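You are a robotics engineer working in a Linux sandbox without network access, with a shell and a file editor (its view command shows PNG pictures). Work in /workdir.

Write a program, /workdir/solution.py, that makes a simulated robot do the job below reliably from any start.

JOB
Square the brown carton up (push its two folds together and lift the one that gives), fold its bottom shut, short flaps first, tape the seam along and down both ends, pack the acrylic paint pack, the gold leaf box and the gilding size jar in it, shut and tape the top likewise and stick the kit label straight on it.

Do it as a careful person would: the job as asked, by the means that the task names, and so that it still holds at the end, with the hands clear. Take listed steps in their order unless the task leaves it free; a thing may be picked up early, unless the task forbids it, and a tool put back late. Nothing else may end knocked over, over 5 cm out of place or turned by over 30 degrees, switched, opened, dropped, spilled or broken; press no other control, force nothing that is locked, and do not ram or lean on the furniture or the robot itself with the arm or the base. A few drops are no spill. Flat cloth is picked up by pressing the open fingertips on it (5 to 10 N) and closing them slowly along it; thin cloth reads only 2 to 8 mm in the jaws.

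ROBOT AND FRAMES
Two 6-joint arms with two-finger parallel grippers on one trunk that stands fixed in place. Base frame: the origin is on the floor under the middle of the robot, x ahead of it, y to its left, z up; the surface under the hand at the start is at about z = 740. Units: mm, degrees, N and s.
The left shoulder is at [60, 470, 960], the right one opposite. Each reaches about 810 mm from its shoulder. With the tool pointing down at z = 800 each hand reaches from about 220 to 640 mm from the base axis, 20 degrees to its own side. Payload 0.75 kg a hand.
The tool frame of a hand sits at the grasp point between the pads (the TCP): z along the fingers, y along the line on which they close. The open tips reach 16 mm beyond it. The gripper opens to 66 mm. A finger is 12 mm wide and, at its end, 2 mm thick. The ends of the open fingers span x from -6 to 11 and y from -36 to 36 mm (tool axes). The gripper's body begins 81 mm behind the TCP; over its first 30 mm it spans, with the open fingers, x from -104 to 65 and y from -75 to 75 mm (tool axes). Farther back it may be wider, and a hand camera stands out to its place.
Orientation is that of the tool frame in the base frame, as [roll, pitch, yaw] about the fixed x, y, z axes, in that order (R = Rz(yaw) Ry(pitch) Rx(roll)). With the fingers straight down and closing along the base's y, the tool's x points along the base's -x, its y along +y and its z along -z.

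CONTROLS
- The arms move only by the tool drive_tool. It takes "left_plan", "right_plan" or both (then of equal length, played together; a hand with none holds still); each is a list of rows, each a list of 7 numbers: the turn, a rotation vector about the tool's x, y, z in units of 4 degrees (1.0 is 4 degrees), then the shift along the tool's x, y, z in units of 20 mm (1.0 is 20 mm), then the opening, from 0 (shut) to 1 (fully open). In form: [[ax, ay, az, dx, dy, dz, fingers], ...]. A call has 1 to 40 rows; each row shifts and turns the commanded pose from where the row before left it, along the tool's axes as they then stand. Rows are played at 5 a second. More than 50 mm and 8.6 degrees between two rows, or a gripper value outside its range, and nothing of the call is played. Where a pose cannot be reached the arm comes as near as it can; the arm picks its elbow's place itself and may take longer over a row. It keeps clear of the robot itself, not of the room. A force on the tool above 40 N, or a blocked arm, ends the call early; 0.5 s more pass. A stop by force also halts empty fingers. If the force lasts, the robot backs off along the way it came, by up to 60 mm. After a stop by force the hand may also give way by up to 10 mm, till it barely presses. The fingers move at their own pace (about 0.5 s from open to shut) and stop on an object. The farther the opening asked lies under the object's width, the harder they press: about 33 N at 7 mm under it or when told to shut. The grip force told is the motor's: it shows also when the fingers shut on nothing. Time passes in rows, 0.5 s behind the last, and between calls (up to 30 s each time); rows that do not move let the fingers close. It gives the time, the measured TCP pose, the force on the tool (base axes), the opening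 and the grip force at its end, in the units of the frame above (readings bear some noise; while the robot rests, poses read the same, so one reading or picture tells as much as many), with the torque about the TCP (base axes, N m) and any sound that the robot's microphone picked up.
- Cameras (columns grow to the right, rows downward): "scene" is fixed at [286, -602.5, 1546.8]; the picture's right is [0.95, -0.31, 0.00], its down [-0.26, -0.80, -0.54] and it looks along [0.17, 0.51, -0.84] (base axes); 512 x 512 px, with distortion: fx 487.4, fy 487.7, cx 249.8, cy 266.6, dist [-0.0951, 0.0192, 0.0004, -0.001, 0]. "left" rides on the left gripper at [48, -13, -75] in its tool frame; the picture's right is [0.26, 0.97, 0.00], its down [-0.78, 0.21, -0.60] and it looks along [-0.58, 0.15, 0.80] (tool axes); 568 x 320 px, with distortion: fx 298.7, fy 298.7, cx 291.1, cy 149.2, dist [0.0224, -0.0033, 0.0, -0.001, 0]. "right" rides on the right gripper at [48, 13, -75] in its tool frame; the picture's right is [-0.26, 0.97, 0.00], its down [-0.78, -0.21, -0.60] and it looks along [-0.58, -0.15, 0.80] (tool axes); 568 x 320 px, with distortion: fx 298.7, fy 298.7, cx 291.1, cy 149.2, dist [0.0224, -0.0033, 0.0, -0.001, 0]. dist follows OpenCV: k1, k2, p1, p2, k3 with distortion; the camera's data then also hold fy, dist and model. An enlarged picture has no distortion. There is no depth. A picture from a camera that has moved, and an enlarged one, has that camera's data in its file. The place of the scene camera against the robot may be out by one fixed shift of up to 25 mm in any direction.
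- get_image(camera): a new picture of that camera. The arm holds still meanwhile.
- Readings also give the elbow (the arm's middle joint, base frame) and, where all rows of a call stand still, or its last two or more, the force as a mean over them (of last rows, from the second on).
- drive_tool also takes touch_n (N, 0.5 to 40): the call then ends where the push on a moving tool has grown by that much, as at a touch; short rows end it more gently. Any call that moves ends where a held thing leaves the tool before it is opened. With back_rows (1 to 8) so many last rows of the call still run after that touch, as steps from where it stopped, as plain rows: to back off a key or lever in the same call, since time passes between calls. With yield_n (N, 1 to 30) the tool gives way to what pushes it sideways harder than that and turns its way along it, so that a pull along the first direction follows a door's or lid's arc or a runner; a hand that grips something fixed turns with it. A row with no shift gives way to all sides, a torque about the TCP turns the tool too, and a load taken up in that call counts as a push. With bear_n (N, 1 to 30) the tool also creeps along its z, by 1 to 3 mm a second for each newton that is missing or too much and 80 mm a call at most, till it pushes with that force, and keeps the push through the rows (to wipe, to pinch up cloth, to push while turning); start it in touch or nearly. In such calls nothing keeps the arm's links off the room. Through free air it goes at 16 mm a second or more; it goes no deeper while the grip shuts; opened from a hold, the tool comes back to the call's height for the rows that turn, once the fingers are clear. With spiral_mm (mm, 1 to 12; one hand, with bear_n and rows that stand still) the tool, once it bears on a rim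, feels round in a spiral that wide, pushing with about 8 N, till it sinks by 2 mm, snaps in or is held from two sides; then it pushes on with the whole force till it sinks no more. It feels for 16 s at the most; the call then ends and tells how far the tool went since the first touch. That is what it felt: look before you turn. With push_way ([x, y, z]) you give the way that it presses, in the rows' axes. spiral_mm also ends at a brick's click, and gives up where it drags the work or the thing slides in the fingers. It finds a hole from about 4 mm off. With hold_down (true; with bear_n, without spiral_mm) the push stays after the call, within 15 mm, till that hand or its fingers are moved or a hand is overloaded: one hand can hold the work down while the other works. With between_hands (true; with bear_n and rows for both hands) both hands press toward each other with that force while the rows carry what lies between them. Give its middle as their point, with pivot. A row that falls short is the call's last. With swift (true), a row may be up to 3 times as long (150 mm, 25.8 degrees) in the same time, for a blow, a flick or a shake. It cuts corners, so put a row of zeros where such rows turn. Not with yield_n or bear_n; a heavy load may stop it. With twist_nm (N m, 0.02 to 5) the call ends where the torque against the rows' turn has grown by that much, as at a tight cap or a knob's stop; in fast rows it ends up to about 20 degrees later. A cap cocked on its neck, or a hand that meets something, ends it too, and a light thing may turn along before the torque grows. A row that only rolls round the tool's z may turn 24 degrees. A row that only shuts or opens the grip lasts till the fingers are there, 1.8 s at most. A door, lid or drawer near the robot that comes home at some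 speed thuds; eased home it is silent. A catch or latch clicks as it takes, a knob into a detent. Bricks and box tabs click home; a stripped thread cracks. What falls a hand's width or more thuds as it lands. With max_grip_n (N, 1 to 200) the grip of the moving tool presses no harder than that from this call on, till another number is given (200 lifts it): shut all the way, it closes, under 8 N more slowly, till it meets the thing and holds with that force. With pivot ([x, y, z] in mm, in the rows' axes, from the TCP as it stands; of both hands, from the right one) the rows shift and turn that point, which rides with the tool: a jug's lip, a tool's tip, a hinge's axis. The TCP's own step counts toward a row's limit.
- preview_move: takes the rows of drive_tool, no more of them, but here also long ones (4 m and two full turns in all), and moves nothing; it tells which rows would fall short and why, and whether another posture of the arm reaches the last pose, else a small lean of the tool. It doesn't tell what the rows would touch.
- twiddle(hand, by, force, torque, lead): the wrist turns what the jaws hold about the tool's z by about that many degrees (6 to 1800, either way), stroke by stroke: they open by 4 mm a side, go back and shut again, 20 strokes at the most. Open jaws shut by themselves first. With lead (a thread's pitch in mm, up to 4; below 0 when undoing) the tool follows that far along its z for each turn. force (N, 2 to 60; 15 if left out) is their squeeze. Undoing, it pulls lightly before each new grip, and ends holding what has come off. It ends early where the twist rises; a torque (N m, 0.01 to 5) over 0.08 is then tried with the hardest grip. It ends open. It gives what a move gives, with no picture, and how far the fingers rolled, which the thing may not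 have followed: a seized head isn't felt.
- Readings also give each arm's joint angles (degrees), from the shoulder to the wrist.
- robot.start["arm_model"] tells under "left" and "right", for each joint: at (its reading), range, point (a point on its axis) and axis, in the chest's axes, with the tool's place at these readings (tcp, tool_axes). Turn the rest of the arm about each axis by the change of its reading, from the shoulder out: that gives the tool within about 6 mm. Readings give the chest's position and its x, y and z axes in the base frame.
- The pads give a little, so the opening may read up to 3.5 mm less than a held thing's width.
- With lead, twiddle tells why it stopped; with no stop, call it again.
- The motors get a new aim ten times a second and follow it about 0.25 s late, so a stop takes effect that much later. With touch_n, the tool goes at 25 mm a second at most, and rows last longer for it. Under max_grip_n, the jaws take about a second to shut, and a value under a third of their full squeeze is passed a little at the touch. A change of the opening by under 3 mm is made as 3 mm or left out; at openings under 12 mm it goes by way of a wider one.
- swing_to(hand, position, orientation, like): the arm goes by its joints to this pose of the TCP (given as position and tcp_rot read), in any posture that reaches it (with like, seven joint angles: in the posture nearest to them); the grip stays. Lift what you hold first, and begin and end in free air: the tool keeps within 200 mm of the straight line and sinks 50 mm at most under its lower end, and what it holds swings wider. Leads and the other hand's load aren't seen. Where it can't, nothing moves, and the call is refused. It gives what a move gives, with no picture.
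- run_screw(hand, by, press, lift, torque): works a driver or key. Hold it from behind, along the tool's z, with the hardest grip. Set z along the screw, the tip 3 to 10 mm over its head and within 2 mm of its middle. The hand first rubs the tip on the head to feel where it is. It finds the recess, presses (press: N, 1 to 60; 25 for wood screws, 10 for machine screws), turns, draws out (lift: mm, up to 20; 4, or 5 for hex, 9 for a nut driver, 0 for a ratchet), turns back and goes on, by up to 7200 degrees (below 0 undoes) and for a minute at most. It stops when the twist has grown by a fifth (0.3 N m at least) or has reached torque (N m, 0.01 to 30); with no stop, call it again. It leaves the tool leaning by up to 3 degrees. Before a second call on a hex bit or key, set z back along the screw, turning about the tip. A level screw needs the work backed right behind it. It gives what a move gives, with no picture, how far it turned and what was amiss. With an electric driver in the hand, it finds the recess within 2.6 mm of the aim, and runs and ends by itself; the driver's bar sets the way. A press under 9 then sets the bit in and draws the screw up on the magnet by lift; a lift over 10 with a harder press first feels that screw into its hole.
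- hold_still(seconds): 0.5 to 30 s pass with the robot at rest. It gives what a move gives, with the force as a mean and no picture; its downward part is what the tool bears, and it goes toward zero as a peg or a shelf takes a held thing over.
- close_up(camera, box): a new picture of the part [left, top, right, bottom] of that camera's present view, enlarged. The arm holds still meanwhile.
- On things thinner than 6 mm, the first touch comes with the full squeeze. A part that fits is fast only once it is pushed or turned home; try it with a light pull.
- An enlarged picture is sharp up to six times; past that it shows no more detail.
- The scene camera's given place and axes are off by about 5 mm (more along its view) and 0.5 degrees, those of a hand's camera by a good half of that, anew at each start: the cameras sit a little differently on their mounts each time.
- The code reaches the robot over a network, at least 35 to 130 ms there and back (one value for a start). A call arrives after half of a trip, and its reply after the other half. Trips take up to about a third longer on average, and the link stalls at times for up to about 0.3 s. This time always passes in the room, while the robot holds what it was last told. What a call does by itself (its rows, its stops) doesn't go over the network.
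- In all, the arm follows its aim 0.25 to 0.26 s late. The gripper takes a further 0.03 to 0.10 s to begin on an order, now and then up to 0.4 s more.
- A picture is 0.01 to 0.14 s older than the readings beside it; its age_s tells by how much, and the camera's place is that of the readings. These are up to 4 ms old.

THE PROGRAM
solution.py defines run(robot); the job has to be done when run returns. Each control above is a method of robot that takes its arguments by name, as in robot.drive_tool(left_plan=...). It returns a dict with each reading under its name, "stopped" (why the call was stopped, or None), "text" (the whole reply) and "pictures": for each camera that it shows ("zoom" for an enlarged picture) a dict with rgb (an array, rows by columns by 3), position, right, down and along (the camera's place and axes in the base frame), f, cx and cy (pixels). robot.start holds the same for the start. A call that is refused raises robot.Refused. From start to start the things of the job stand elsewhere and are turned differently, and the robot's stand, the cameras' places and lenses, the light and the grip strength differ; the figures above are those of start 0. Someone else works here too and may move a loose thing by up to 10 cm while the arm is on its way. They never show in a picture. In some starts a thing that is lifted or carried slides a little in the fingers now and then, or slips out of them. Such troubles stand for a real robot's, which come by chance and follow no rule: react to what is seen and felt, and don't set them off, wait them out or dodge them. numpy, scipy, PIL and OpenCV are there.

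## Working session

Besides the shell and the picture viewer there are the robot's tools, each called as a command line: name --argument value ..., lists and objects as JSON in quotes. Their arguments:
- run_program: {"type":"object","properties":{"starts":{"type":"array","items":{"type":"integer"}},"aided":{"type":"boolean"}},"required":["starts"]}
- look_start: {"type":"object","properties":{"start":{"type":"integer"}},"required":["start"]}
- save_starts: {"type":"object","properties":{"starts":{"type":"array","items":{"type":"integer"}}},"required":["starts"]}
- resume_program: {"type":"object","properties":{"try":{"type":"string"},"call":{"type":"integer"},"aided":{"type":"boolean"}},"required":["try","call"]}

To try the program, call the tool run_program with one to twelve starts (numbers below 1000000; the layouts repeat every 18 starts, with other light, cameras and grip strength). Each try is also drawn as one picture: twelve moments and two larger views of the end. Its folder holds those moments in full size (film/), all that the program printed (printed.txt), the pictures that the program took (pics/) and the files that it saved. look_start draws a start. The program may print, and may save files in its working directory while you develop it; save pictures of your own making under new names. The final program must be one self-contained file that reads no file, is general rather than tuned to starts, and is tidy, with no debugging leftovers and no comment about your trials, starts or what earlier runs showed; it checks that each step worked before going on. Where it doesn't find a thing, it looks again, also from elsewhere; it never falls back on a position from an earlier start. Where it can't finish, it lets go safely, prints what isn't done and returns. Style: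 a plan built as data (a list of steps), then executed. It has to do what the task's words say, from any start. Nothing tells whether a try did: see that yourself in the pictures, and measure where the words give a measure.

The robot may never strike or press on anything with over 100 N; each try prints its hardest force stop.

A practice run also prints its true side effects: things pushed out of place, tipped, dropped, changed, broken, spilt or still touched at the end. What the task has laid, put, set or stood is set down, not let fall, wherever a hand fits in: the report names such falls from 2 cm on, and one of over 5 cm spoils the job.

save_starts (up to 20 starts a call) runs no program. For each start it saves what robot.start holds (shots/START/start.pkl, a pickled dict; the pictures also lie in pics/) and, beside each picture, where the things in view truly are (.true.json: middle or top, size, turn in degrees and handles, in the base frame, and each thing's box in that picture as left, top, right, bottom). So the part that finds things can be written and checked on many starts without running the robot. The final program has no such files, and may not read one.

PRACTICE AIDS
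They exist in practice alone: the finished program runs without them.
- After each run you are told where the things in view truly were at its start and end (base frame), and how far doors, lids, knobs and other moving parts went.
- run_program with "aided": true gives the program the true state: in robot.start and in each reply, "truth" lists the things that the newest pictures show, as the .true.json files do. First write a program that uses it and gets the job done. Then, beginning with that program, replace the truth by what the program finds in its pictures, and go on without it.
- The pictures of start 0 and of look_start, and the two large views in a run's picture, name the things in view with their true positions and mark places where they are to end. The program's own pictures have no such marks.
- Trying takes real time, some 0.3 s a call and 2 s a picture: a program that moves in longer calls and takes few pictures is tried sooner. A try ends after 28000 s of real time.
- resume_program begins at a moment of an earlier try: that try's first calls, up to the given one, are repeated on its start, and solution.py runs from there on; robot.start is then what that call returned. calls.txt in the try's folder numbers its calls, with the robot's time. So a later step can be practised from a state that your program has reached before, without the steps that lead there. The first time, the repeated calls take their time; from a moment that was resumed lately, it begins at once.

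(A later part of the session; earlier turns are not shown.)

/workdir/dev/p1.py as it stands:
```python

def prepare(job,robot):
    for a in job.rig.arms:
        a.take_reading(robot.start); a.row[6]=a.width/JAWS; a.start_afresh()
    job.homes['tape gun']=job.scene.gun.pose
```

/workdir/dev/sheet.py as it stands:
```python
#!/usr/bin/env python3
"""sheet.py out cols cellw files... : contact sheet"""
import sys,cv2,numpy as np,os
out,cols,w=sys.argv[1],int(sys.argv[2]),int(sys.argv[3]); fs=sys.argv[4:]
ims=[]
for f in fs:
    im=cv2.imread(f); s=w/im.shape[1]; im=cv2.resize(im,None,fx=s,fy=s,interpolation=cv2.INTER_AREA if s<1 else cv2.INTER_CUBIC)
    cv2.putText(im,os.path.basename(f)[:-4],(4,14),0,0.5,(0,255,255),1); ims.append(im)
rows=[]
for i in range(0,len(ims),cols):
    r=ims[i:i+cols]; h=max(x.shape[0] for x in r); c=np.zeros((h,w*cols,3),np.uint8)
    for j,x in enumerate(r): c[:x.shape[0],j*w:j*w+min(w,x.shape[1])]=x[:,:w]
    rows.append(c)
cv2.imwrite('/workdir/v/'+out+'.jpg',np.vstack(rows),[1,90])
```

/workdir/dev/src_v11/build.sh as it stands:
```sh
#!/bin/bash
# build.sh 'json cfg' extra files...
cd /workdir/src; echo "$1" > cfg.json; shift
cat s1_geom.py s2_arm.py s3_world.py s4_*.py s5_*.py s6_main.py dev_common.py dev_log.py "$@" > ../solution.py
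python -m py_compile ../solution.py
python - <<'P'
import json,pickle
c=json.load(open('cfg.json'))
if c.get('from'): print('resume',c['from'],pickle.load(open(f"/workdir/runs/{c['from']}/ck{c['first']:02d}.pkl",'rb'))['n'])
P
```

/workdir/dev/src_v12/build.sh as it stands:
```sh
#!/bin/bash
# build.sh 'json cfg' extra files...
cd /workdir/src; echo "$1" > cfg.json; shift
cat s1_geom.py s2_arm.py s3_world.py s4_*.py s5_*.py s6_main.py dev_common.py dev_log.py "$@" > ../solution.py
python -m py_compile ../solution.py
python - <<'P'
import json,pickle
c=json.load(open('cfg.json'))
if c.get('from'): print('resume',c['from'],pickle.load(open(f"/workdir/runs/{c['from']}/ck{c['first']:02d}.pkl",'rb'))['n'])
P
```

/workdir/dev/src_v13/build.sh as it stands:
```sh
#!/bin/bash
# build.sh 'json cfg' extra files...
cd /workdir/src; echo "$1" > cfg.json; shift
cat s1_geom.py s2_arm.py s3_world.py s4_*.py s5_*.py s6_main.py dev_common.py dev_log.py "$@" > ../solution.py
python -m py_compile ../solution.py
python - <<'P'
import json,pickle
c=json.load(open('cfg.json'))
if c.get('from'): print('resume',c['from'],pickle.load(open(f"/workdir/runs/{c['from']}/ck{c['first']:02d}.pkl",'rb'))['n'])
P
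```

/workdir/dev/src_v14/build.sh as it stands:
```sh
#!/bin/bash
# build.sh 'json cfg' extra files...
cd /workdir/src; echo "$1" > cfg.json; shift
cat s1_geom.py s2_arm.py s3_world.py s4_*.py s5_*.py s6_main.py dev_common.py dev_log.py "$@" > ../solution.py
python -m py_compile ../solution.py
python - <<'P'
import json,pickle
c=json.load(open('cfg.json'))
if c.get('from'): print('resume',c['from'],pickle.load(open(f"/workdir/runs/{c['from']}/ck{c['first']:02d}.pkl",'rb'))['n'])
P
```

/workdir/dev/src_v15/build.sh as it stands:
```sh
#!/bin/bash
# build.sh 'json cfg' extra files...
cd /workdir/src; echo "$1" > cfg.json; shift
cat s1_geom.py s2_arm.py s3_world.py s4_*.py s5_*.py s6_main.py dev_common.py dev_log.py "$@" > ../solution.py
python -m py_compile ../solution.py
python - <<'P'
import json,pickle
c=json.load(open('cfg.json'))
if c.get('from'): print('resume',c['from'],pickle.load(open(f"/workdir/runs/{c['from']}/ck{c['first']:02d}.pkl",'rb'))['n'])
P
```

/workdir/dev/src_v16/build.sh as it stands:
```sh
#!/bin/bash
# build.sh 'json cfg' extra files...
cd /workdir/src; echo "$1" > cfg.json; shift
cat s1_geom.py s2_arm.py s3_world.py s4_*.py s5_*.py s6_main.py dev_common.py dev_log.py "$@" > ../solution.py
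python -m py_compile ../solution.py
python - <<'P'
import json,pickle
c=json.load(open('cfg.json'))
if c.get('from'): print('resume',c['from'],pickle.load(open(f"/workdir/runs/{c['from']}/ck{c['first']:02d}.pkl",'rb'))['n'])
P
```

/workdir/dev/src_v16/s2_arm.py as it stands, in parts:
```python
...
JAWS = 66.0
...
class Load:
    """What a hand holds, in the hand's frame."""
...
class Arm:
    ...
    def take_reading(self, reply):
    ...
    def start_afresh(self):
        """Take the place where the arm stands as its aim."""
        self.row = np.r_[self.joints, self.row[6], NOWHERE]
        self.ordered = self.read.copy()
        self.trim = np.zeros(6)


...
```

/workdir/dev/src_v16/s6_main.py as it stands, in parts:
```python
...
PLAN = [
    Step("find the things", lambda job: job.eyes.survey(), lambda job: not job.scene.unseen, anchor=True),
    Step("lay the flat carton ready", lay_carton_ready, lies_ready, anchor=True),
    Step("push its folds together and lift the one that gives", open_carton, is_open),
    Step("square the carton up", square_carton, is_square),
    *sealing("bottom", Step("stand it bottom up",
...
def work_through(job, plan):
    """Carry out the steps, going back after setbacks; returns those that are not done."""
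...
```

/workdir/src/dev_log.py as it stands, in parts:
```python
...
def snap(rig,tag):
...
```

resume_program --try "119_start3011" --call 247 --aided true

```text
start 3011: the program ran to its end; ended at 775 s after 76 calls; force stops 0; side effects: none; picture: runs/128_start3011/film.png
truly, at the start (base frame, mm): brown carton middle [427.0, -45.0, 742.0], turned -103.0 degrees; acrylic paint pack middle [480.0, 208.0, 754.0], turned 167.0 degrees; brown carton inside top [384.0, -35.0, 818.0], turned -103.0 degrees; gold leaf box middle [347.0, 184.0, 756.0], turned 24.0 degrees; gilding size jar middle [326.0, 301.0, 760.0], turned 150.0 degrees; kit label middle [601.0, 156.0, 815.0], turned -96.0 degrees; brown carton back bottom flap middle [306.0, -171.0, 751.0], turned to 0.0 degrees (shut 90.0, open 0.0); brown carton back wall middle [393.0, -191.0, 751.0], turned to 178.0 degrees (shut 90.0, open 0.0); brown carton front bottom flap middle [341.0, -25.0, 742.0], turned to 0.0 degrees (shut 90.0, open 0.0); brown carton right bottom flap middle [303.0, -201.0, 744.0], turned to -0.0 degrees (shut 90.0, open 0.0); brown carton left bottom flap middle [352.0, 4.0, 748.0], turned to 0.0 degrees (shut 90.0, open 0.0); brown carton right wall middle [386.0, -220.0, 744.0], turned to 2.0 degrees (shut 90.0, open 0.0); brown carton left wall middle [434.0, -16.0, 748.0], turned to 2.0 degrees (shut 90.0, open 0.0); brown carton back top flap middle [479.0, -211.0, 751.0], turned to 0.0 degrees (shut 90.0, open 0.0); brown carton right top flap middle [469.0, -240.0, 744.0], turned to -0.0 degrees (shut 90.0, open 0.0); brown carton front top flap middle [514.0, -65.0, 742.0], turned to 0.0 degrees (shut 90.0, open 0.0)
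truly, at the end (base frame, mm): brown carton middle [304.0, -165.0, 866.0], turned -56.0 degrees; acrylic paint pack middle [480.0, 208.0, 754.0], turned 167.0 degrees; brown carton inside top [367.0, -122.0, 911.0], turned -56.0 degrees; gold leaf box middle [347.0, 184.0, 756.0], turned 24.0 degrees; gilding size jar middle [326.0, 301.0, 760.0], turned 150.0 degrees; kit label middle [601.0, 156.0, 815.0], turned -96.0 degrees; red tape gun middle [527.0, -396.0, 769.0], turned 23.0 degrees; brown carton right wall middle [428.0, -213.0, 866.0], turned to 88.0 degrees (shut 90.0, open 0.0); brown carton right bottom flap middle [428.0, -213.0, 951.0], turned to -0.0 degrees (shut 90.0, open 0.0); brown carton right top flap middle [428.0, -212.0, 782.0], turned to 1.3 degrees (shut 90.0, open 0.0); label feeder middle [627.0, 153.0, 777.0], turned -96.0 degrees; brown carton back bottom flap middle [434.0, -83.0, 955.0], turned to 0.0 degrees (shut 90.0, open 0.0); brown carton left bottom flap middle [309.0, -35.0, 951.0], turned to 0.1 degrees (shut 90.0, open 0.0); brown carton left wall middle [309.0, -35.0, 866.0], turned to 88.0 degrees (shut 90.0, open 0.0); brown carton back wall middle [434.0, -83.0, 866.0], turned to 92.0 degrees (shut 90.0, open 0.0); brown carton front bottom flap middle [304.0, -165.0, 955.0], turned to 0.1 degrees (shut 90.0, open 0.0)
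truly, parts that move: brown carton back bottom flap turns from 90 (shut) to 0 (open) degrees: 0 at the start, 0 to 0 on the way, 0 at the end; brown carton back wall turns from 90 (shut) to 0 (open) degrees: 178 at the start, 48 to 178 on the way, 92 at the end; brown carton front bottom flap turns from 90 (shut) to 0 (open) degrees: 0 at the start, 0 to 0.1 on the way, 0.1 at the end; brown carton right bottom flap turns from 90 (shut) to 0 (open) degrees: -0 at the start, -0 to -0 on the way, -0 at the end; brown carton left bottom flap turns from 90 (shut) to 0 (open) degrees: 0 at the start, 0 to 0.1 on the way, 0.1 at the end; brown carton right wall turns from 90 (shut) to 0 (open) degrees: 2 at the start, 2 to 132 on the way, 88 at the end; brown carton left wall turns from 90 (shut) to 0 (open) degrees: 2 at the start, 2 to 132 on the way, 88 at the end; brown carton back top flap turns from 90 (shut) to 0 (open) degrees: 0 at the start, 0 to 2.1 on the way, 1.3 at the end
```

```bash
cd /workdir/runs/127_start3020; cut -c1-170 log.txt | grep -v "gun true"; python /workdir/dev/sheet.py a 5 300 snap_*.jpg; grep -E "find|confirm|!!|true \[" ../128_start3011/log.txt | cut -c1-150
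```

```text
119_start3020 689.5
home [ 523.9 -613.6  769. ] -1.0013436832887344
     318 find None [112/160 d1.0 n22 p5] tape gun [ 436.9 -458. ] 127 err [-11.9  37. ] 0.5
     336 confirm False [94/123 d1.3 n1 p2] tape gun [ 431.2 -468.7] 125 err [-11.6  35.3] -0.0
     338 find None [116/142 d1.1 n15 p2] tape gun [ 429.6 -469.6] 125 err [-14.2  35.4] 0.8
     344 confirm False [95/128 d1.2 n1 p2] tape gun [ 426.5 -476.1] 124 err [-12.4  33.8] -0.0
     346 find None [110/138 d1.2 n18 p2] tape gun [ 424.8 -476.8] 124 err [-13.1  35.2] 0.8
     352 confirm False [89/121 d1.3 n1 p2] tape gun [ 420.9 -485.1] 123 err [-11.  33.] 0.9
     354 find None [115/142 d1.2 n19 p2] tape gun [ 419.3 -485. ] 123 err [-12.6  35. ] 0.3
     360 confirm False [100/134 d1.5 n1 p2] tape gun [ 415.8 -491.2] 122 err [-11.2  33.8] 0.7
     362 find None [134/164 d1.2 n14 p2] tape gun [ 415.2 -490.9] 121 err [-11.7  36.2] -0.1
     368 confirm False [110/135 d1.3 n1 p2] tape gun [ 412.7 -495.6] 120 err [-9.3 36.5] 0.0
     370 find None [108/135 d1.3 n6 p2] tape gun [ 412.  -496.9] 120 err [-11.   35.2] 0.2
     373 confirm True [102/130 d1.4 n1 p2] tape gun [ 411.7 -497.2] 120 err [-9.3 35.9] -0.2
   376 near     r [ 478 -654  794] e[5.1 1.7 5.6] r0.9 F[ 1 -2  4] w36.1
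       true [[418.0, -536.0, 767.0], 120.0, 175]
     380 confirm True [65/86 d1.7 n1 p2] tape gun [ 410.  -498.5] 120 err [-9.  36.5] 0.7
   383 in       r [ 475 -658  752] e[ 3.8 -0.5  3.2] r0.9 F[2 0 4] w36.1
   384 shut     r [ 474 -659  751] e[ 3.2 -1.   2.7] r0.7 F[1 0 3] w21.8
   385 lift     r [ 474 -659  799] e[ 2.3 -1.8  0.5] r0.5 F[ 0  0 -9] w21.8
       true [[418.0, -538.0, 787.0], 121.0, 172]
       in hand [-131.9  -16.   -26.2]
   388 near     r [ 619 -628 1048] e[0.8 3.3 2.6] r0.5 F[-12   4  -7] w21.6
       true [[636.0, -622.0, 917.0], -32.0, 85]
       in hand [-76.2 -16.3 107.5]
   393 down     r [ 419 -512  762] e[ 6.5 -4.1  8. ] r1.7 F[ 0 -1  8] w21.8
       true [[543.0, -571.0, 769.0], -32.0, 0]
       in hand [106.3 -17.   85.5]
   395 open     r [ 416 -509  758] e[ 3.8 -1.7  3.7] r0.8 F[ 3 -1  3] w32.8
   396 leave    r [ 416 -507  849] e[3.9 0.5 4.9] r0.9 F[ 0 -2 -5] w32.8
       true [[543.0, -571.0, 769.0], -32.0, 0]
     397 find None [117/141 d0.9 n6 p2] tape gun [ 542.6 -568. ] -32 err [-1.6  0.5] 0.2
     400 confirm True [121/169 d0.8 n1 p2] tape gun [ 542.9 -567.8] -32 err [-1.2  0.7] -0.1
   403 near     r [ 511 -563  803] e[4.7 3.7 5.7] r0.7 F[2 1 3] w35.7
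       true [[543.0, -571.0, 769.0], -32.0, 0]
     408 confirm True [97/133 d0.9 n1 p2] tape gun [ 542.7 -568.3] -32 err [-1.4  0.2] 0.1
   411 in       r [ 508 -568  758] e[ 1.8 -1.   0.8] r0.5 F[-5  1  5] w35.7
   412 shut     r [ 509 -567  758] e[2.5 0.3 0. ] r0.4 F[-5  1  2] w21.8
   413 lift     r [ 504 -570  852] e[-1.9 -2.7 -5.5] r1.1 F[  0   0 -11] w21.6
       true [[538.0, -578.0, 862.0], -38.0, 2]
       in hand [ 31.4 -17.    9.4]
      STOP stopped in row 32 (right hand): the held thing left the tool; the commanded pose is now the measured one
!! Setback at 'have the tape gun in its place': a move was stopped: stopped in row 32 (right hand): the held thing left the tool; the commanded pose is now the measured o
       true [[621.0, -620.0, 769.0], 77.0, 0]
       in hand [-25.3  28.3 153.5]
   418 away     r [ 489 -599  956] e[ 2.5 -0.3  8.9] r1.7 F[ 8 -3 -1] w12.0
   419 away     l [544 337 902] e[ 5.4 -0.1  5.9] r1.8 F[-1  0 -5] w65.7
     419 find None [153/187 d0.8 n6 p2] tape gun [ 620.8 -616.4] 77 err [-1.5  0.7] -0.4
     421 find None [151/186 d0.8 n2 p2] tape gun [ 621.1 -616.5] 77 err [-1.2  0.7] -0.4
     423 find None [150/186 d0.8 n2 p2] tape gun [ 621.1 -616.5] 77 err [-1.2  0.7] -0.4
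     426 confirm True [145/157 d0.9 n1 p2] tape gun [ 621.3 -616. ] 77 err [-1.1  1.1] 0.0
   429 near     r [ 635 -667  812] e[ 5.9 -4.7 16.7] r1.7 F[ 1 -1  3] w35.9
       true [[621.0, -620.0, 769.0], 77.0, 0]
     434 confirm True [138/163 d1.0 n1 p2] tape gun [ 622.7 -617.4] 77 err [ 0.3 -0.2] -0.2
   437 in       r [ 631 -663  759] e[ 0.3 -0.5  4.2] r0.1 F[1 1 3] w35.9
   438 shut     r [ 631 -663  758] e[ 0.6 -0.5  2.7] r0.3 F[15 -4  4] w22.7
   439 lift     r [ 630 -664  858] e[ 0.1 -1.1  2.6] r0.3 F[-13   4  -4] w21.6
       true [[613.0, -622.0, 864.0], 89.0, 8]
       in hand [ 42.5 -17.3 -13.8]
   442 near     r [ 488 -632  780] e[ 6.9 -1.4 10.8] r1.4 F[-1  1  1] w21.8
       true [[531.0, -619.0, 785.0], -1.0, 7]
       in hand [ 42.8 -16.3 -11.7]
   448 down     r [ 484 -632  759] e[ 3.1 -0.9  3.3] r0.8 F[-7  1  3] w21.8
       true [[528.0, -618.0, 770.0], -1.0, 1]
       in hand [ 42.5 -17.3 -17.5]
   450 open     r [ 482 -631  755] e[ 0.5 -0.4 -0.4] r0.3 F[-8  4  3] w31.5
   451 leave    r [ 482 -632  844] e[ 0.9 -1.  -1.2] r0.8 F[ 1  0 -4] w31.5
       true [[527.0, -618.0, 769.0], -2.0, 0]
       true [[527.0, -618.0, 769.0], -2.0, 0]
end 453 {'left': 0.2, 'right': 27.5} real 793
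     247 find None [62/83 d1.3 n22 p5] tape gun [ 492.  -570.6] 174 err [-36.4  17.1] 0.6
     264 confirm True [0/0 d15.0 n1 p2] tape gun [ 492.  -570.6] 174 err [-36.4  17.1] 0.6
       true [[526.0, -590.0, 767.0], 173.0, 176]
     272 confirm True [20/20 d8.3 n1 p2] tape gun [ 492.  -570.6] 174 err [-36.4  17.1] 0.6
       true [[528.0, -591.0, 786.0], 174.0, 172]
       true [[633.0, -412.0, 936.0], -80.0, 90]
       true [[535.0, -458.0, 769.0], 22.0, 1]
       true [[535.0, -458.0, 769.0], 21.0, 0]
     290 find None [180/237 d0.8 n24 p2] tape gun [ 536.2 -454.9] 22 err [-0.1  0.7] 0.1
     296 confirm True [111/138 d0.8 n1 p2] tape gun [ 535.9 -454.4] 22 err [-0.3  1.2] 0.3
       true [[535.0, -458.0, 769.0], 21.0, 0]
     304 confirm True [118/146 d0.8 n1 p2] tape gun [ 536.8 -454.7] 22 err [0.6 0.9] 0.4
       true [[532.0, -459.0, 864.0], 22.0, 0]
       true [[533.0, -392.0, 789.0], 24.0, 2]
       true [[528.0, -396.0, 772.0], 23.0, 0]
       true [[527.0, -396.0, 769.0], 23.0, 0]
       true [[527.0, -396.0, 769.0], 23.0, 0]
```

View /workdir/v/a.jpg

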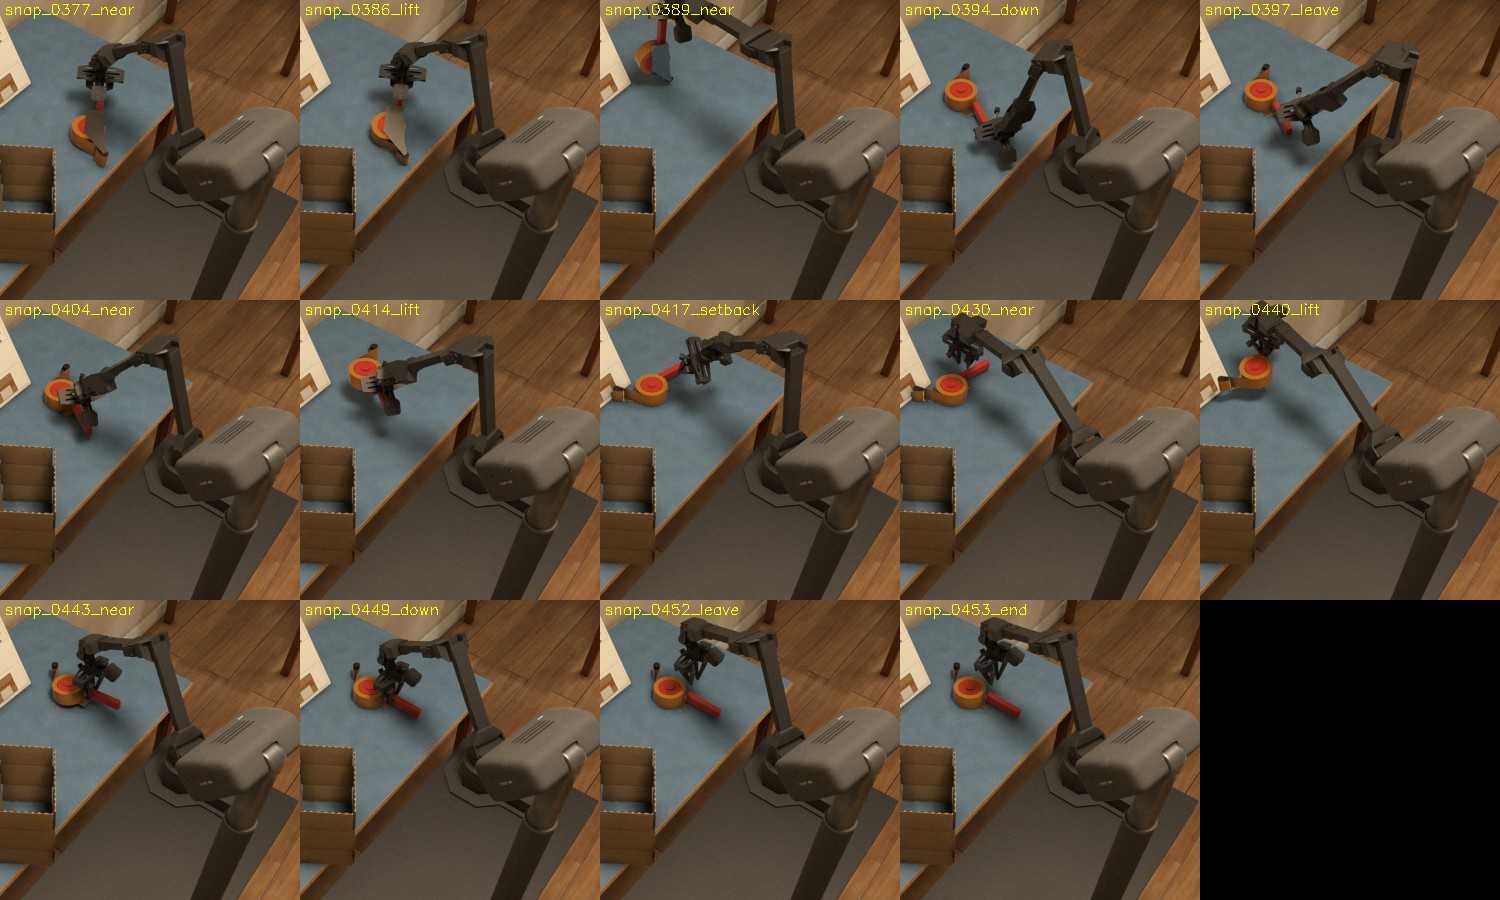

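```bash
cd /workdir/runs; for d in 119_* 118_*; do echo $d $(grep LANDED $d/log.txt | sed 's/.*centre//' | cut -c1-120) $(tail -n1 $d/calls.txt); done 2>/dev/null
cd /workdir/src; ./build.sh '{"rec":1,"setbacks":3,"from":"123_start4039","first":9,"upto":10,"snap":["lift","near","down","leave"],"zoom":[200,100,512,412],"mute":[],"watch":["red tape gun"]}' ../dev/p1.py
```

```text
119_start3006 ': [461.0, -416.0, 767.0], 'size': [307.0, 125.0, 58.0], 'yaw': 121.0, 'tilt': 176, 'foot_top_z': [727.0, 808.0], 'handl 303 696.4 s close_up
119_start3007 ': [575.0, -420.0, 789.0], 'size': [307.0, 125.0, 58.0], 'yaw': 126.0, 'tilt': 90, 'foot_top_z': [676.0, 903.0], 'handle ': [553.0, -341.0, 789.0], 'size': [307.0, 125.0, 58.0], 'yaw': 152.0, 'tilt': 90, 'foot_top_z': [676.0, 903.0], 'handle ': [540.0, -333.0, 769.0], 'size': [307.0, 125.0, 58.0], 'yaw': 142.0, 'tilt': 0, 'foot_top_z': [740.0, 798.0], 'handles 485 930.4 s close_up
119_start3008 ': [533.0, -443.0, 789.0], 'size': [307.0, 125.0, 58.0], 'yaw': 103.0, 'tilt': 90, 'foot_top_z': [676.0, 903.0], 'handle ': [456.0, -480.0, 767.0], 'size': [307.0, 125.0, 58.0], 'yaw': 152.0, 'tilt': 176, 'foot_top_z': [728.0, 807.0], 'handl 381 806.2 s get_image
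119_start3009 ': [432.0, -470.0, 769.0], 'size': [307.0, 125.0, 58.0], 'yaw': -11.0, 'tilt': 0, 'foot_top_z': [740.0, 798.0], 'handles 307 603.0 s close_up
119_start3010 ': [518.0, -386.0, 789.0], 'size': [307.0, 125.0, 58.0], 'yaw': 122.0, 'tilt': 90, 'foot_top_z': [676.0, 903.0], 'handle ': [421.0, -402.0, 767.0], 'size': [307.0, 125.0, 58.0], 'yaw': 121.0, 'tilt': 176, 'foot_top_z': [727.0, 808.0], 'handl 385 840.0 s close_up
119_start3011 ': [601.0, -626.0, 767.0], 'size': [307.0, 125.0, 58.0], 'yaw': -180.0, 'tilt': 176, 'foot_top_z': [727.0, 808.0], 'hand 247 636.4 s close_up
119_start3012 ': [587.0, -429.0, 789.0], 'size': [307.0, 125.0, 58.0], 'yaw': 129.0, 'tilt': 90, 'foot_top_z': [676.0, 903.0], 'handle ': [574.0, -202.0, 769.0], 'size': [307.0, 125.0, 58.0], 'yaw': 136.0, 'tilt': 0, 'foot_top_z': [740.0, 798.0], 'handles 332 705.2 s close_up
119_start3015 269 570.1 s drive_tool
119_start3017 ': [530.0, -398.0, 789.0], 'size': [307.0, 125.0, 58.0], 'yaw': 126.0, 'tilt': 90, 'foot_top_z': [676.0, 903.0], 'handle ': [535.0, -339.0, 789.0], 'size': [307.0, 125.0, 58.0], 'yaw': 142.0, 'tilt': 90, 'foot_top_z': [676.0, 903.0], 'handle ': [630.0, -398.0, 769.0], 'size': [307.0, 125.0, 58.0], 'yaw': 100.0, 'tilt': 0, 'foot_top_z': [740.0, 798.0], 'handles 625 1285.2 s close_up
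119_start3018 ': [616.0, -343.0, 769.0], 'size': [307.0, 125.0, 58.0], 'yaw': 124.0, 'tilt': 0, 'foot_top_z': [740.0, 798.0], 'handles ': [555.0, -257.0, 769.0], 'size': [307.0, 125.0, 58.0], 'yaw': 167.0, 'tilt': 0, 'foot_top_z': [740.0, 798.0], 'handles ': [561.0, -538.0, 789.0], 'size': [307.0, 125.0, 58.0], 'yaw': 140.0, 'tilt': 90, 'foot_top_z': [676.0, 903.0], 'handle 461 874.5 s close_up
119_start3020 ': [453.0, -490.0, 767.0], 'size': [307.0, 125.0, 58.0], 'yaw': 127.0, 'tilt': 175, 'foot_top_z': [726.0, 809.0], 'handl 318 689.5 s get_image
119_start3023 ': [456.0, -490.0, 769.0], 'size': [307.0, 125.0, 58.0], 'yaw': 7.0, 'tilt': 0, 'foot_top_z': [740.0, 799.0], 'handles': 621 1489.6 s close_up
118_start3007 522 958.9 s close_up
118_start3009 567 1038.2 s drive_tool
118_start3013 548 994.8 s get_image
118_start3014 514 947.5 s get_image
118_start3016 540 1023.4 s close_up
118_start3017 595 1110.4 s get_image
118_start3019 523 982.6 s close_up
118_start3020 591 1052.3 s get_image
resume 123_start4039 357
```

resume_program --try "122_start4039" --call 315 --aided true

```text
start 4039: the program ran to its end; ended at 878 s after 81 calls; force stops 0; side effects: none; picture: runs/129_start4039/film.png
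truly, at the start (base frame, mm): acrylic paint pack middle [398.0, 305.0, 754.0], turned -95.0 degrees; brown carton inside top [478.0, -11.0, 818.0], turned -97.0 degrees; gold leaf box middle [350.0, 167.0, 756.0], turned -64.0 degrees; gilding size jar middle [547.0, 320.0, 760.0], turned -120.0 degrees; kit label middle [585.0, 182.0, 815.0], turned -67.0 degrees; brown carton back bottom flap middle [415.0, -154.0, 751.0], turned to 0.0 degrees (shut 90.0, open 0.0); brown carton front bottom flap middle [434.0, -5.0, 742.0], turned to 0.0 degrees (shut 90.0, open 0.0); brown carton left bottom flap middle [441.0, 24.0, 748.0], turned to 0.0 degrees (shut 90.0, open 0.0); brown carton back wall middle [503.0, -165.0, 751.0], turned to 178.0 degrees (shut 90.0, open 0.0); brown carton right wall middle [499.0, -195.0, 744.0], turned to 2.0 degrees (shut 90.0, open 0.0); brown carton left wall middle [526.0, 14.0, 748.0], turned to 2.0 degrees (shut 90.0, open 0.0); label feeder middle [609.0, 193.0, 777.0], turned -67.0 degrees; brown carton back top flap middle [591.0, -176.0, 751.0], turned to 0.0 degrees (shut 90.0, open 0.0); brown carton front top flap middle [610.0, -27.0, 742.0], turned to 0.0 degrees (shut 90.0, open 0.0); brown carton left top flap middle [610.0, 3.0, 748.0], turned to 0.0 degrees (shut 90.0, open 0.0); red tape gun middle [497.0, -381.0, 769.0], turned -1.0 degrees
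truly, at the end (base frame, mm): brown carton middle [317.0, -191.0, 866.0], turned -55.0 degrees; acrylic paint pack middle [398.0, 305.0, 754.0], turned -95.0 degrees; brown carton inside top [380.0, -147.0, 911.0], turned -55.0 degrees; gold leaf box middle [326.0, 460.0, 756.0], turned 90.0 degrees; gilding size jar middle [547.0, 320.0, 760.0], turned -120.0 degrees; kit label middle [585.0, 182.0, 815.0], turned -67.0 degrees; red tape gun middle [496.0, -385.0, 769.0], turned -7.0 degrees; brown carton right wall middle [443.0, -237.0, 866.0], turned to 87.4 degrees (shut 90.0, open 0.0); brown carton right top flap middle [443.0, -237.0, 782.0], turned to -0.0 degrees (shut 90.0, open 0.0); brown carton right bottom flap middle [423.0, -205.0, 913.0], turned to 90.0 degrees (shut 90.0, open 0.0); label feeder middle [609.0, 193.0, 777.0], turned -67.0 degrees; brown carton front bottom flap middle [348.0, -169.0, 917.0], turned to 90.3 degrees (shut 90.0, open 0.0); brown carton front top flap middle [317.0, -191.0, 778.0], turned to -0.1 degrees (shut 90.0, open 0.0); brown carton back bottom flap middle [415.0, -130.0, 917.0], turned to 90.3 degrees (shut 90.0, open 0.0); brown carton back wall middle [447.0, -108.0, 866.0], turned to 92.6 degrees (shut 90.0, open 0.0); brown carton back top flap middle [446.0, -108.0, 778.0], turned to 0.3 degrees (shut 90.0, open 0.0)
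truly, parts that move: brown carton back bottom flap turns from 90 (shut) to 0 (open) degrees: 0 at the start, 0 to 90.3 on the way, 90.3 at the end; brown carton front bottom flap turns from 90 (shut) to 0 (open) degrees: 0 at the start, 0 to 90.3 on the way, 90.3 at the end; brown carton left bottom flap turns from 90 (shut) to 0 (open) degrees: 0 at the start, 0 to 90 on the way, 90 at the end; brown carton back wall turns from 90 (shut) to 0 (open) degrees: 178 at the start, 92.6 to 178 on the way, 92.6 at the end; brown carton right wall turns from 90 (shut) to 0 (open) degrees: 2 at the start, 2 to 87.4 on the way, 87.4 at the end; brown carton left wall turns from 90 (shut) to 0 (open) degrees: 2 at the start, 2 to 87.4 on the way, 87.4 at the end; brown carton back top flap turns from 90 (shut) to 0 (open) degrees: 0 at the start, 0 to 0.3 on the way, 0.3 at the end; brown carton front top flap turns from 90 (shut) to 0 (open) degrees: 0 at the start, -0.1 to 0 on the way, -0.1 at the end
```

```bash
cd /workdir/runs; grep -n -m1 -A6 DROPPED 119_start3012/log.txt | cut -c1-150; grep -E "find|!!" 129_start4039/log.txt | cut -c1-120
cat > ../dev/p3.py <<'E'

def prepare(job,robot):
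    for a in job.rig.arms:
        a.take_reading(robot.start); a.row[6]=a.width/JAWS; a.start_afresh(); a.load=Load()
    job.homes['tape gun']=job.scene.gun.pose
def experiment(job):
    for step in work_through(job,PLAN[4:5]): print('Not done:',step.name)
    snap(job.rig,'end')
E
cd ../src; ./build.sh '{"rec":1,"setbacks":3,"from":"119_start3012","first":6,"upto":6,"snap":["lift","near","down","leave"],"zoom":[200,100,512,412],"mute":[],"watch":["red tape gun"]}' ../dev/p3.py
```

```text
75:DROPPED {'name': 'red tape gun', 'centre': [587.0, -429.0, 789.0], 'size': [307.0, 125.0, 58.0], 'yaw': 129.0, 'tilt': 90, 'foot_top_z': [676.0, 90
76-   197 away     r [ 459 -314 1102] e[-0.2  1.1 -0.6] r0.3 F[ 0  1 -5] w12.6
77-   198 away     l [ 308  -55 1090] e[ 1.5  1.  -2.5] r0.6 F[ 0  0 -5] w65.5
78-     198 find None [189/209 d0.8 n9 p5] tape gun [ 566.8 -395. ] 128 err [-22.9  29.7] -0.9
79-LANDED {'name': 'red tape gun', 'centre': [587.0, -429.0, 789.0], 'size': [307.0, 125.0, 58.0], 'yaw': 129.0, 'tilt': 90, 'foot_top_z': [676.0, 903
80-     215 find None [175/194 d1.0 n7 p2] tape gun [ 566.5 -394.9] 129 err [-23.2  29.8] 0.0
81-     221 confirm True [106/122 d4.4 n1 p2] tape gun [ 564.5 -394.5] 129 err [-25.1  30.2] -0.4
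     357 find None [331/391 d1.3 n18 p10] tape gun [ 514.6 -428. ] 0 err [39.6  1. ] -0.8
     412 find None [146/186 d0.7 n6 p2] tape gun [ 507.7 -451.6] -2 err [2.7 5.4] 0.1
resume 119_start3012 178
```

resume_program --try "119_start3012" --call 198 --aided true

```text
start 3012: the program ran to its end; ended at 719 s after 136 calls; force stops 1, the hardest at 40 N; side effects: none; picture: runs/130_start3012/film.png
truly, at the start (base frame, mm): brown carton middle [460.0, -75.0, 742.0], turned -90.0 degrees; acrylic paint pack middle [429.0, 318.0, 754.0], turned 0.0 degrees; brown carton inside top [415.0, -75.0, 818.0], turned -90.0 degrees; gold leaf box middle [557.0, 266.0, 756.0], turned -24.0 degrees; gilding size jar middle [459.0, 165.0, 760.0], turned -56.0 degrees; kit label middle [555.0, 140.0, 815.0], turned -90.0 degrees; brown carton front bottom flap middle [371.0, -75.0, 742.0], turned to 0.0 degrees (shut 90.0, open 0.0); brown carton left bottom flap middle [375.0, -45.0, 748.0], turned to 0.0 degrees (shut 90.0, open 0.0); brown carton back bottom flap middle [371.0, -225.0, 751.0], turned to 0.0 degrees (shut 90.0, open 0.0); brown carton right bottom flap middle [375.0, -255.0, 744.0], turned to -0.0 degrees (shut 90.0, open 0.0); brown carton left wall middle [460.0, -45.0, 748.0], turned to 2.0 degrees (shut 90.0, open 0.0); label feeder middle [581.0, 140.0, 777.0], turned -90.0 degrees; brown carton back wall middle [460.0, -225.0, 751.0], turned to 178.0 degrees (shut 90.0, open 0.0); brown carton right wall middle [460.0, -255.0, 744.0], turned to 2.0 degrees (shut 90.0, open 0.0); brown carton left top flap middle [545.0, -45.0, 748.0], turned to 0.0 degrees (shut 90.0, open 0.0); brown carton front top flap middle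 [549.0, -75.0, 742.0], turned to 0.0 degrees (shut 90.0, open 0.0)
truly, at the end (base frame, mm): brown carton middle [260.0, -135.0, 866.0], turned -51.0 degrees; acrylic paint pack middle [429.0, 318.0, 754.0], turned 0.0 degrees; gold leaf box middle [557.0, 266.0, 756.0], turned -24.0 degrees; gilding size jar middle [459.0, 165.0, 760.0], turned -56.0 degrees; kit label middle [555.0, 140.0, 815.0], turned -90.0 degrees; red tape gun middle [473.0, -466.0, 769.0], turned 9.0 degrees; brown carton left bottom flap middle [254.0, -6.0, 951.0], turned to 0.0 degrees (shut 90.0, open 0.0); brown carton back bottom flap middle [383.0, -42.0, 955.0], turned to 0.0 degrees (shut 90.0, open 0.0); brown carton right wall middle [389.0, -172.0, 866.0], turned to 87.8 degrees (shut 90.0, open 0.0); brown carton left wall middle [254.0, -6.0, 866.0], turned to 87.8 degrees (shut 90.0, open 0.0); brown carton back wall middle [383.0, -42.0, 866.0], turned to 92.2 degrees (shut 90.0, open 0.0); brown carton right top flap middle [388.0, -171.0, 782.0], turned to 1.3 degrees (shut 90.0, open 0.0); brown carton right bottom flap middle [389.0, -172.0, 951.0], turned to -0.0 degrees (shut 90.0, open 0.0); brown carton front bottom flap middle [260.0, -135.0, 955.0], turned to 0.5 degrees (shut 90.0, open 0.0); label feeder middle [581.0, 140.0, 777.0], turned -90.0 degrees; brown carton back top flap middle [383.0, -42.0, 778.0], turned to -1.3 degrees (shut 90.0, open 0.0)
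truly, parts that move: brown carton front bottom flap turns from 90 (shut) to 0 (open) degrees: 0 at the start, 0 to 0.5 on the way, 0.5 at the end; brown carton left bottom flap turns from 90 (shut) to 0 (open) degrees: 0 at the start, 0 to 0 on the way, 0 at the end; brown carton back bottom flap turns from 90 (shut) to 0 (open) degrees: 0 at the start, 0 to 0 on the way, 0 at the end; brown carton right bottom flap turns from 90 (shut) to 0 (open) degrees: -0 at the start, -0 to -0 on the way, -0 at the end; brown carton left wall turns from 90 (shut) to 0 (open) degrees: 2 at the start, 2 to 132.5 on the way, 87.8 at the end; brown carton back wall turns from 90 (shut) to 0 (open) degrees: 178 at the start, 47.5 to 178 on the way, 92.2 at the end; brown carton right wall turns from 90 (shut) to 0 (open) degrees: 2 at the start, 2 to 132.5 on the way, 87.8 at the end; brown carton left top flap turns from 90 (shut) to 0 (open) degrees: 0 at the start, 0 to 0 on the way, 0 at the end
Setback at 'have the tape gun in its place': the tape gun has not come to lie flat
Setback at 'have the tape gun in its place': a move was stopped: stopped in row 5 (right hand): the force on the tool passed its limit at 40 N (the readings are from after the stop); the commanded pose is now the measured one
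```

```bash
cd /workdir/runs/130_start3012; cut -c1-170 log.txt | grep -v -E "gun true|in hand"; python /workdir/dev/sheet.py a 5 340 snap_*.jpg
```

```text
     178 find None [167/186 d0.9 n19 p2] tape gun [ 567.  -394.8] 129 err [-22.7  29.9] -0.4
     183 confirm True [113/127 d4.3 n1 p2] tape gun [ 564.3 -394.4] 129 err [-25.4  30.3] -0.4
   186 near     r [ 595 -416  865] e[ 9.1 -0.1 23.5] r2.2 F[2 0 4] w65.5
       true [[587.0, -429.0, 789.0], 129.0, 90]
     191 confirm True [106/126 d1.6 n1 p2] tape gun [ 564.2 -394.9] 129 err [-25.4  29.8] -0.4
   194 in       r [ 584 -414  805] e[1.  1.4 3.1] r0.7 F[1 0 3] w65.5
   195 shut     r [ 584 -414  805] e[1.  1.4 2.7] r0.7 F[ 0 -1  5] w53.8
   196 lift     r [ 583 -415  876] e[-0.4  1.  -6.2] r0.4 F[  1  -1 -10] w53.8
       true [[585.0, -430.0, 861.0], 128.0, 89]
   199 near     r [ 488 -442  830] e[ 7.1 -2.8 17.4] r1.7 F[ 2 -1  0] w53.8
       true [[473.0, -434.0, 821.0], -7.0, 40]
   205 down     r [ 482 -439  802] e[ 0.2 -0.1  2.5] r0.3 F[-8  2 -1] w53.8
       true [[466.0, -432.0, 794.0], -6.0, 40]
   207 open     r [ 496 -518  868] e[0.9 0.5 1.5] r0.5 F[-11   5   0] w63.5
   208 leave    r [ 497 -520  956] e[ 1.7 -2.1 -0.2] r0.4 F[ 2  1 -9] w63.7
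       true [[493.0, -513.0, 872.0], 14.0, 46]
     209 find None [53/54 d1.9 n5 p2] tape gun [ 598.3 -653.7] 13 err [38.4 -0.9] 0.8
!! Setback at 'have the tape gun in its place': the tape gun has not come to lie flat
       true [[556.0, -655.0, 768.0], 12.0, 174]
   228 away     r [ 456 -547 1041] e[-0.2 -2.4 13.5] r1.8 F[-10   3  -4] w63.4
   229 away     l [ 372  193 1038] e[ 1.6 -2.4 18.6] r3.1 F[-2  0 -5] w65.5
     229 find None [55/67 d1.4 n15 p2] tape gun [ 595.5 -649.8] 13 err [37.6 -2. ] 0.9
     234 find None [57/69 d1.2 n2 p2] tape gun [ 593.9 -648.8] 13 err [37.   0.1] 0.3
     237 confirm True [36/46 d2.9 n1 p2] tape gun [ 593.9 -648.8] 13 err [38.  -3.9] 1.3
   240 near     r [ 440 -657  805] e[ 7.3 -1.1 15.5] r2.0 F[ 2 -1  4] w37.1
       true [[552.0, -650.0, 767.0], 11.0, 176]
     242 confirm True [50/64 d5.4 n1 p2] tape gun [ 593.9 -648.8] 13 err [39.  -4.9] 1.3
      STOP stopped in row 5 (right hand): the force on the tool passed its limit at 40 N (the readings are from after the stop); the commanded pose is now the measured on
   245 in       r [ 445 -661  780] e[0. 0. 0.] r0.0 F[ 3 -1  1] w36.9
!! Setback at 'have the tape gun in its place': a move was stopped: stopped in row 5 (right hand): the force on the tool passed its limit at 40 N (the readings are from a
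       true [[564.0, -652.0, 767.0], 11.0, 174]
   247 away     r [ 446 -662  835] e[ 1.1 -0.7  5.6] r0.7 F[-1  0 -6] w49.0
   248 away     l [ 371  195 1083] e[ 0.5  0.2 13.9] r2.4 F[-8  6 -5] w65.5
     248 find None [64/73 d1.3 n17 p2] tape gun [ 605.5 -650.8] 12 err [37.6 -1.9] 0.4
     253 find None [61/73 d1.3 n2 p2] tape gun [ 601.6 -648.8] 12 err [33.8  0. ] 1.1
     256 confirm True [42/51 d3.0 n1 p2] tape gun [ 601.6 -648.8] 12 err [33.8  0. ] 1.1
   259 near     r [ 441 -657  795] e[ 0.7 -1.3  5.8] r0.9 F[ 1 -1  4] w36.2
       true [[564.0, -653.0, 767.0], 11.0, 176]
     264 confirm True [45/60 d5.3 n1 p2] tape gun [ 601.6 -648.8] 12 err [33.8  0. ] 1.1
   267 in       r [ 439 -656  750] e[-1.8 -0.6  1.1] r0.3 F[-1  0  3] w36.2
   268 shut     r [ 439 -656  750] e[-1.8 -0.5  0.6] r0.2 F[-2  3  3] w21.8
   269 lift     r [ 438 -656  798] e[-2.3  0.  -1.3] r0.4 F[ 0  0 -9] w21.8
       true [[563.0, -650.0, 787.0], 12.0, 172]
   273 near     r [ 624 -521 1044] e[-0.7 -0.7 -1.5] r0.8 F[15 -1 -2] w21.8
       true [[678.0, -531.0, 926.0], -22.0, 63]
   279 down     r [ 404 -442  762] e[ 4.8 -3.3  7.9] r1.9 F[0 0 8] w21.8
       true [[532.0, -478.0, 771.0], -21.0, 4]
   281 open     r [ 400 -440  757] e[ 1.2 -1.1  3.1] r0.6 F[1 1 3] w32.8
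   282 leave    r [ 400 -439  848] e[1.  0.  3.5] r0.9 F[ 0  1 -5] w32.8
       true [[530.0, -477.0, 769.0], -21.0, 0]
     283 find None [138/170 d0.7 n6 p2] tape gun [ 532.3 -471.8] -20 err [-0.6  1.2] 0.8
     285 find None [139/171 d0.8 n2 p2] tape gun [ 532.2 -472. ] -20 err [-0.8  1. ] 1.2
     288 confirm True [163/208 d0.7 n1 p2] tape gun [ 532.1 -472.7] -20 err [-0.8  0.4] 0.6
   291 near     r [ 496 -478  803] e[-0.4 -0.1  5.4] r0.6 F[1 1 3] w35.8
       true [[530.0, -477.0, 769.0], -21.0, 0]
     293 confirm True [127/166 d0.7 n1 p2] tape gun [ 532.  -472.3] -20 err [-0.9  0.7] 0.6
   296 in       r [ 493 -479  755] e[-2.5 -0.9 -2.4] r0.7 F[-5  0  4] w35.8
   297 shut     r [ 494 -479  755] e[-2.1 -0.8 -2.8] r0.7 F[-6  0  3] w21.8
   298 lift     r [ 494 -481  854] e[-1.4 -2.3 -3.9] r0.5 F[  0   1 -10] w21.8
       true [[530.0, -485.0, 869.0], -26.0, 1]
   303 near     r [ 447 -485  775] e[-1.7  0.3  3. ] r0.9 F[2 1 1] w21.8
       true [[475.0, -466.0, 789.0], 10.0, 0]
   309 down     r [ 445 -485  756] e[-3.4  1.3 -2.7] r0.7 F[-6  0  2] w21.8
       true [[473.0, -465.0, 770.0], 10.0, 0]
   311 open     r [ 447 -485  756] e[-1.4  0.7 -1.5] r0.4 F[-5  0  6] w31.7
   312 leave    r [ 448 -486  851] e[-0.8 -0.3  3.7] r0.7 F[ 0 -1 -5] w31.7
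       true [[473.0, -466.0, 769.0], 9.0, 0]
       true [[473.0, -466.0, 769.0], 9.0, 0]
end 314 {'left': 0.2, 'right': 33.7} real 576
```

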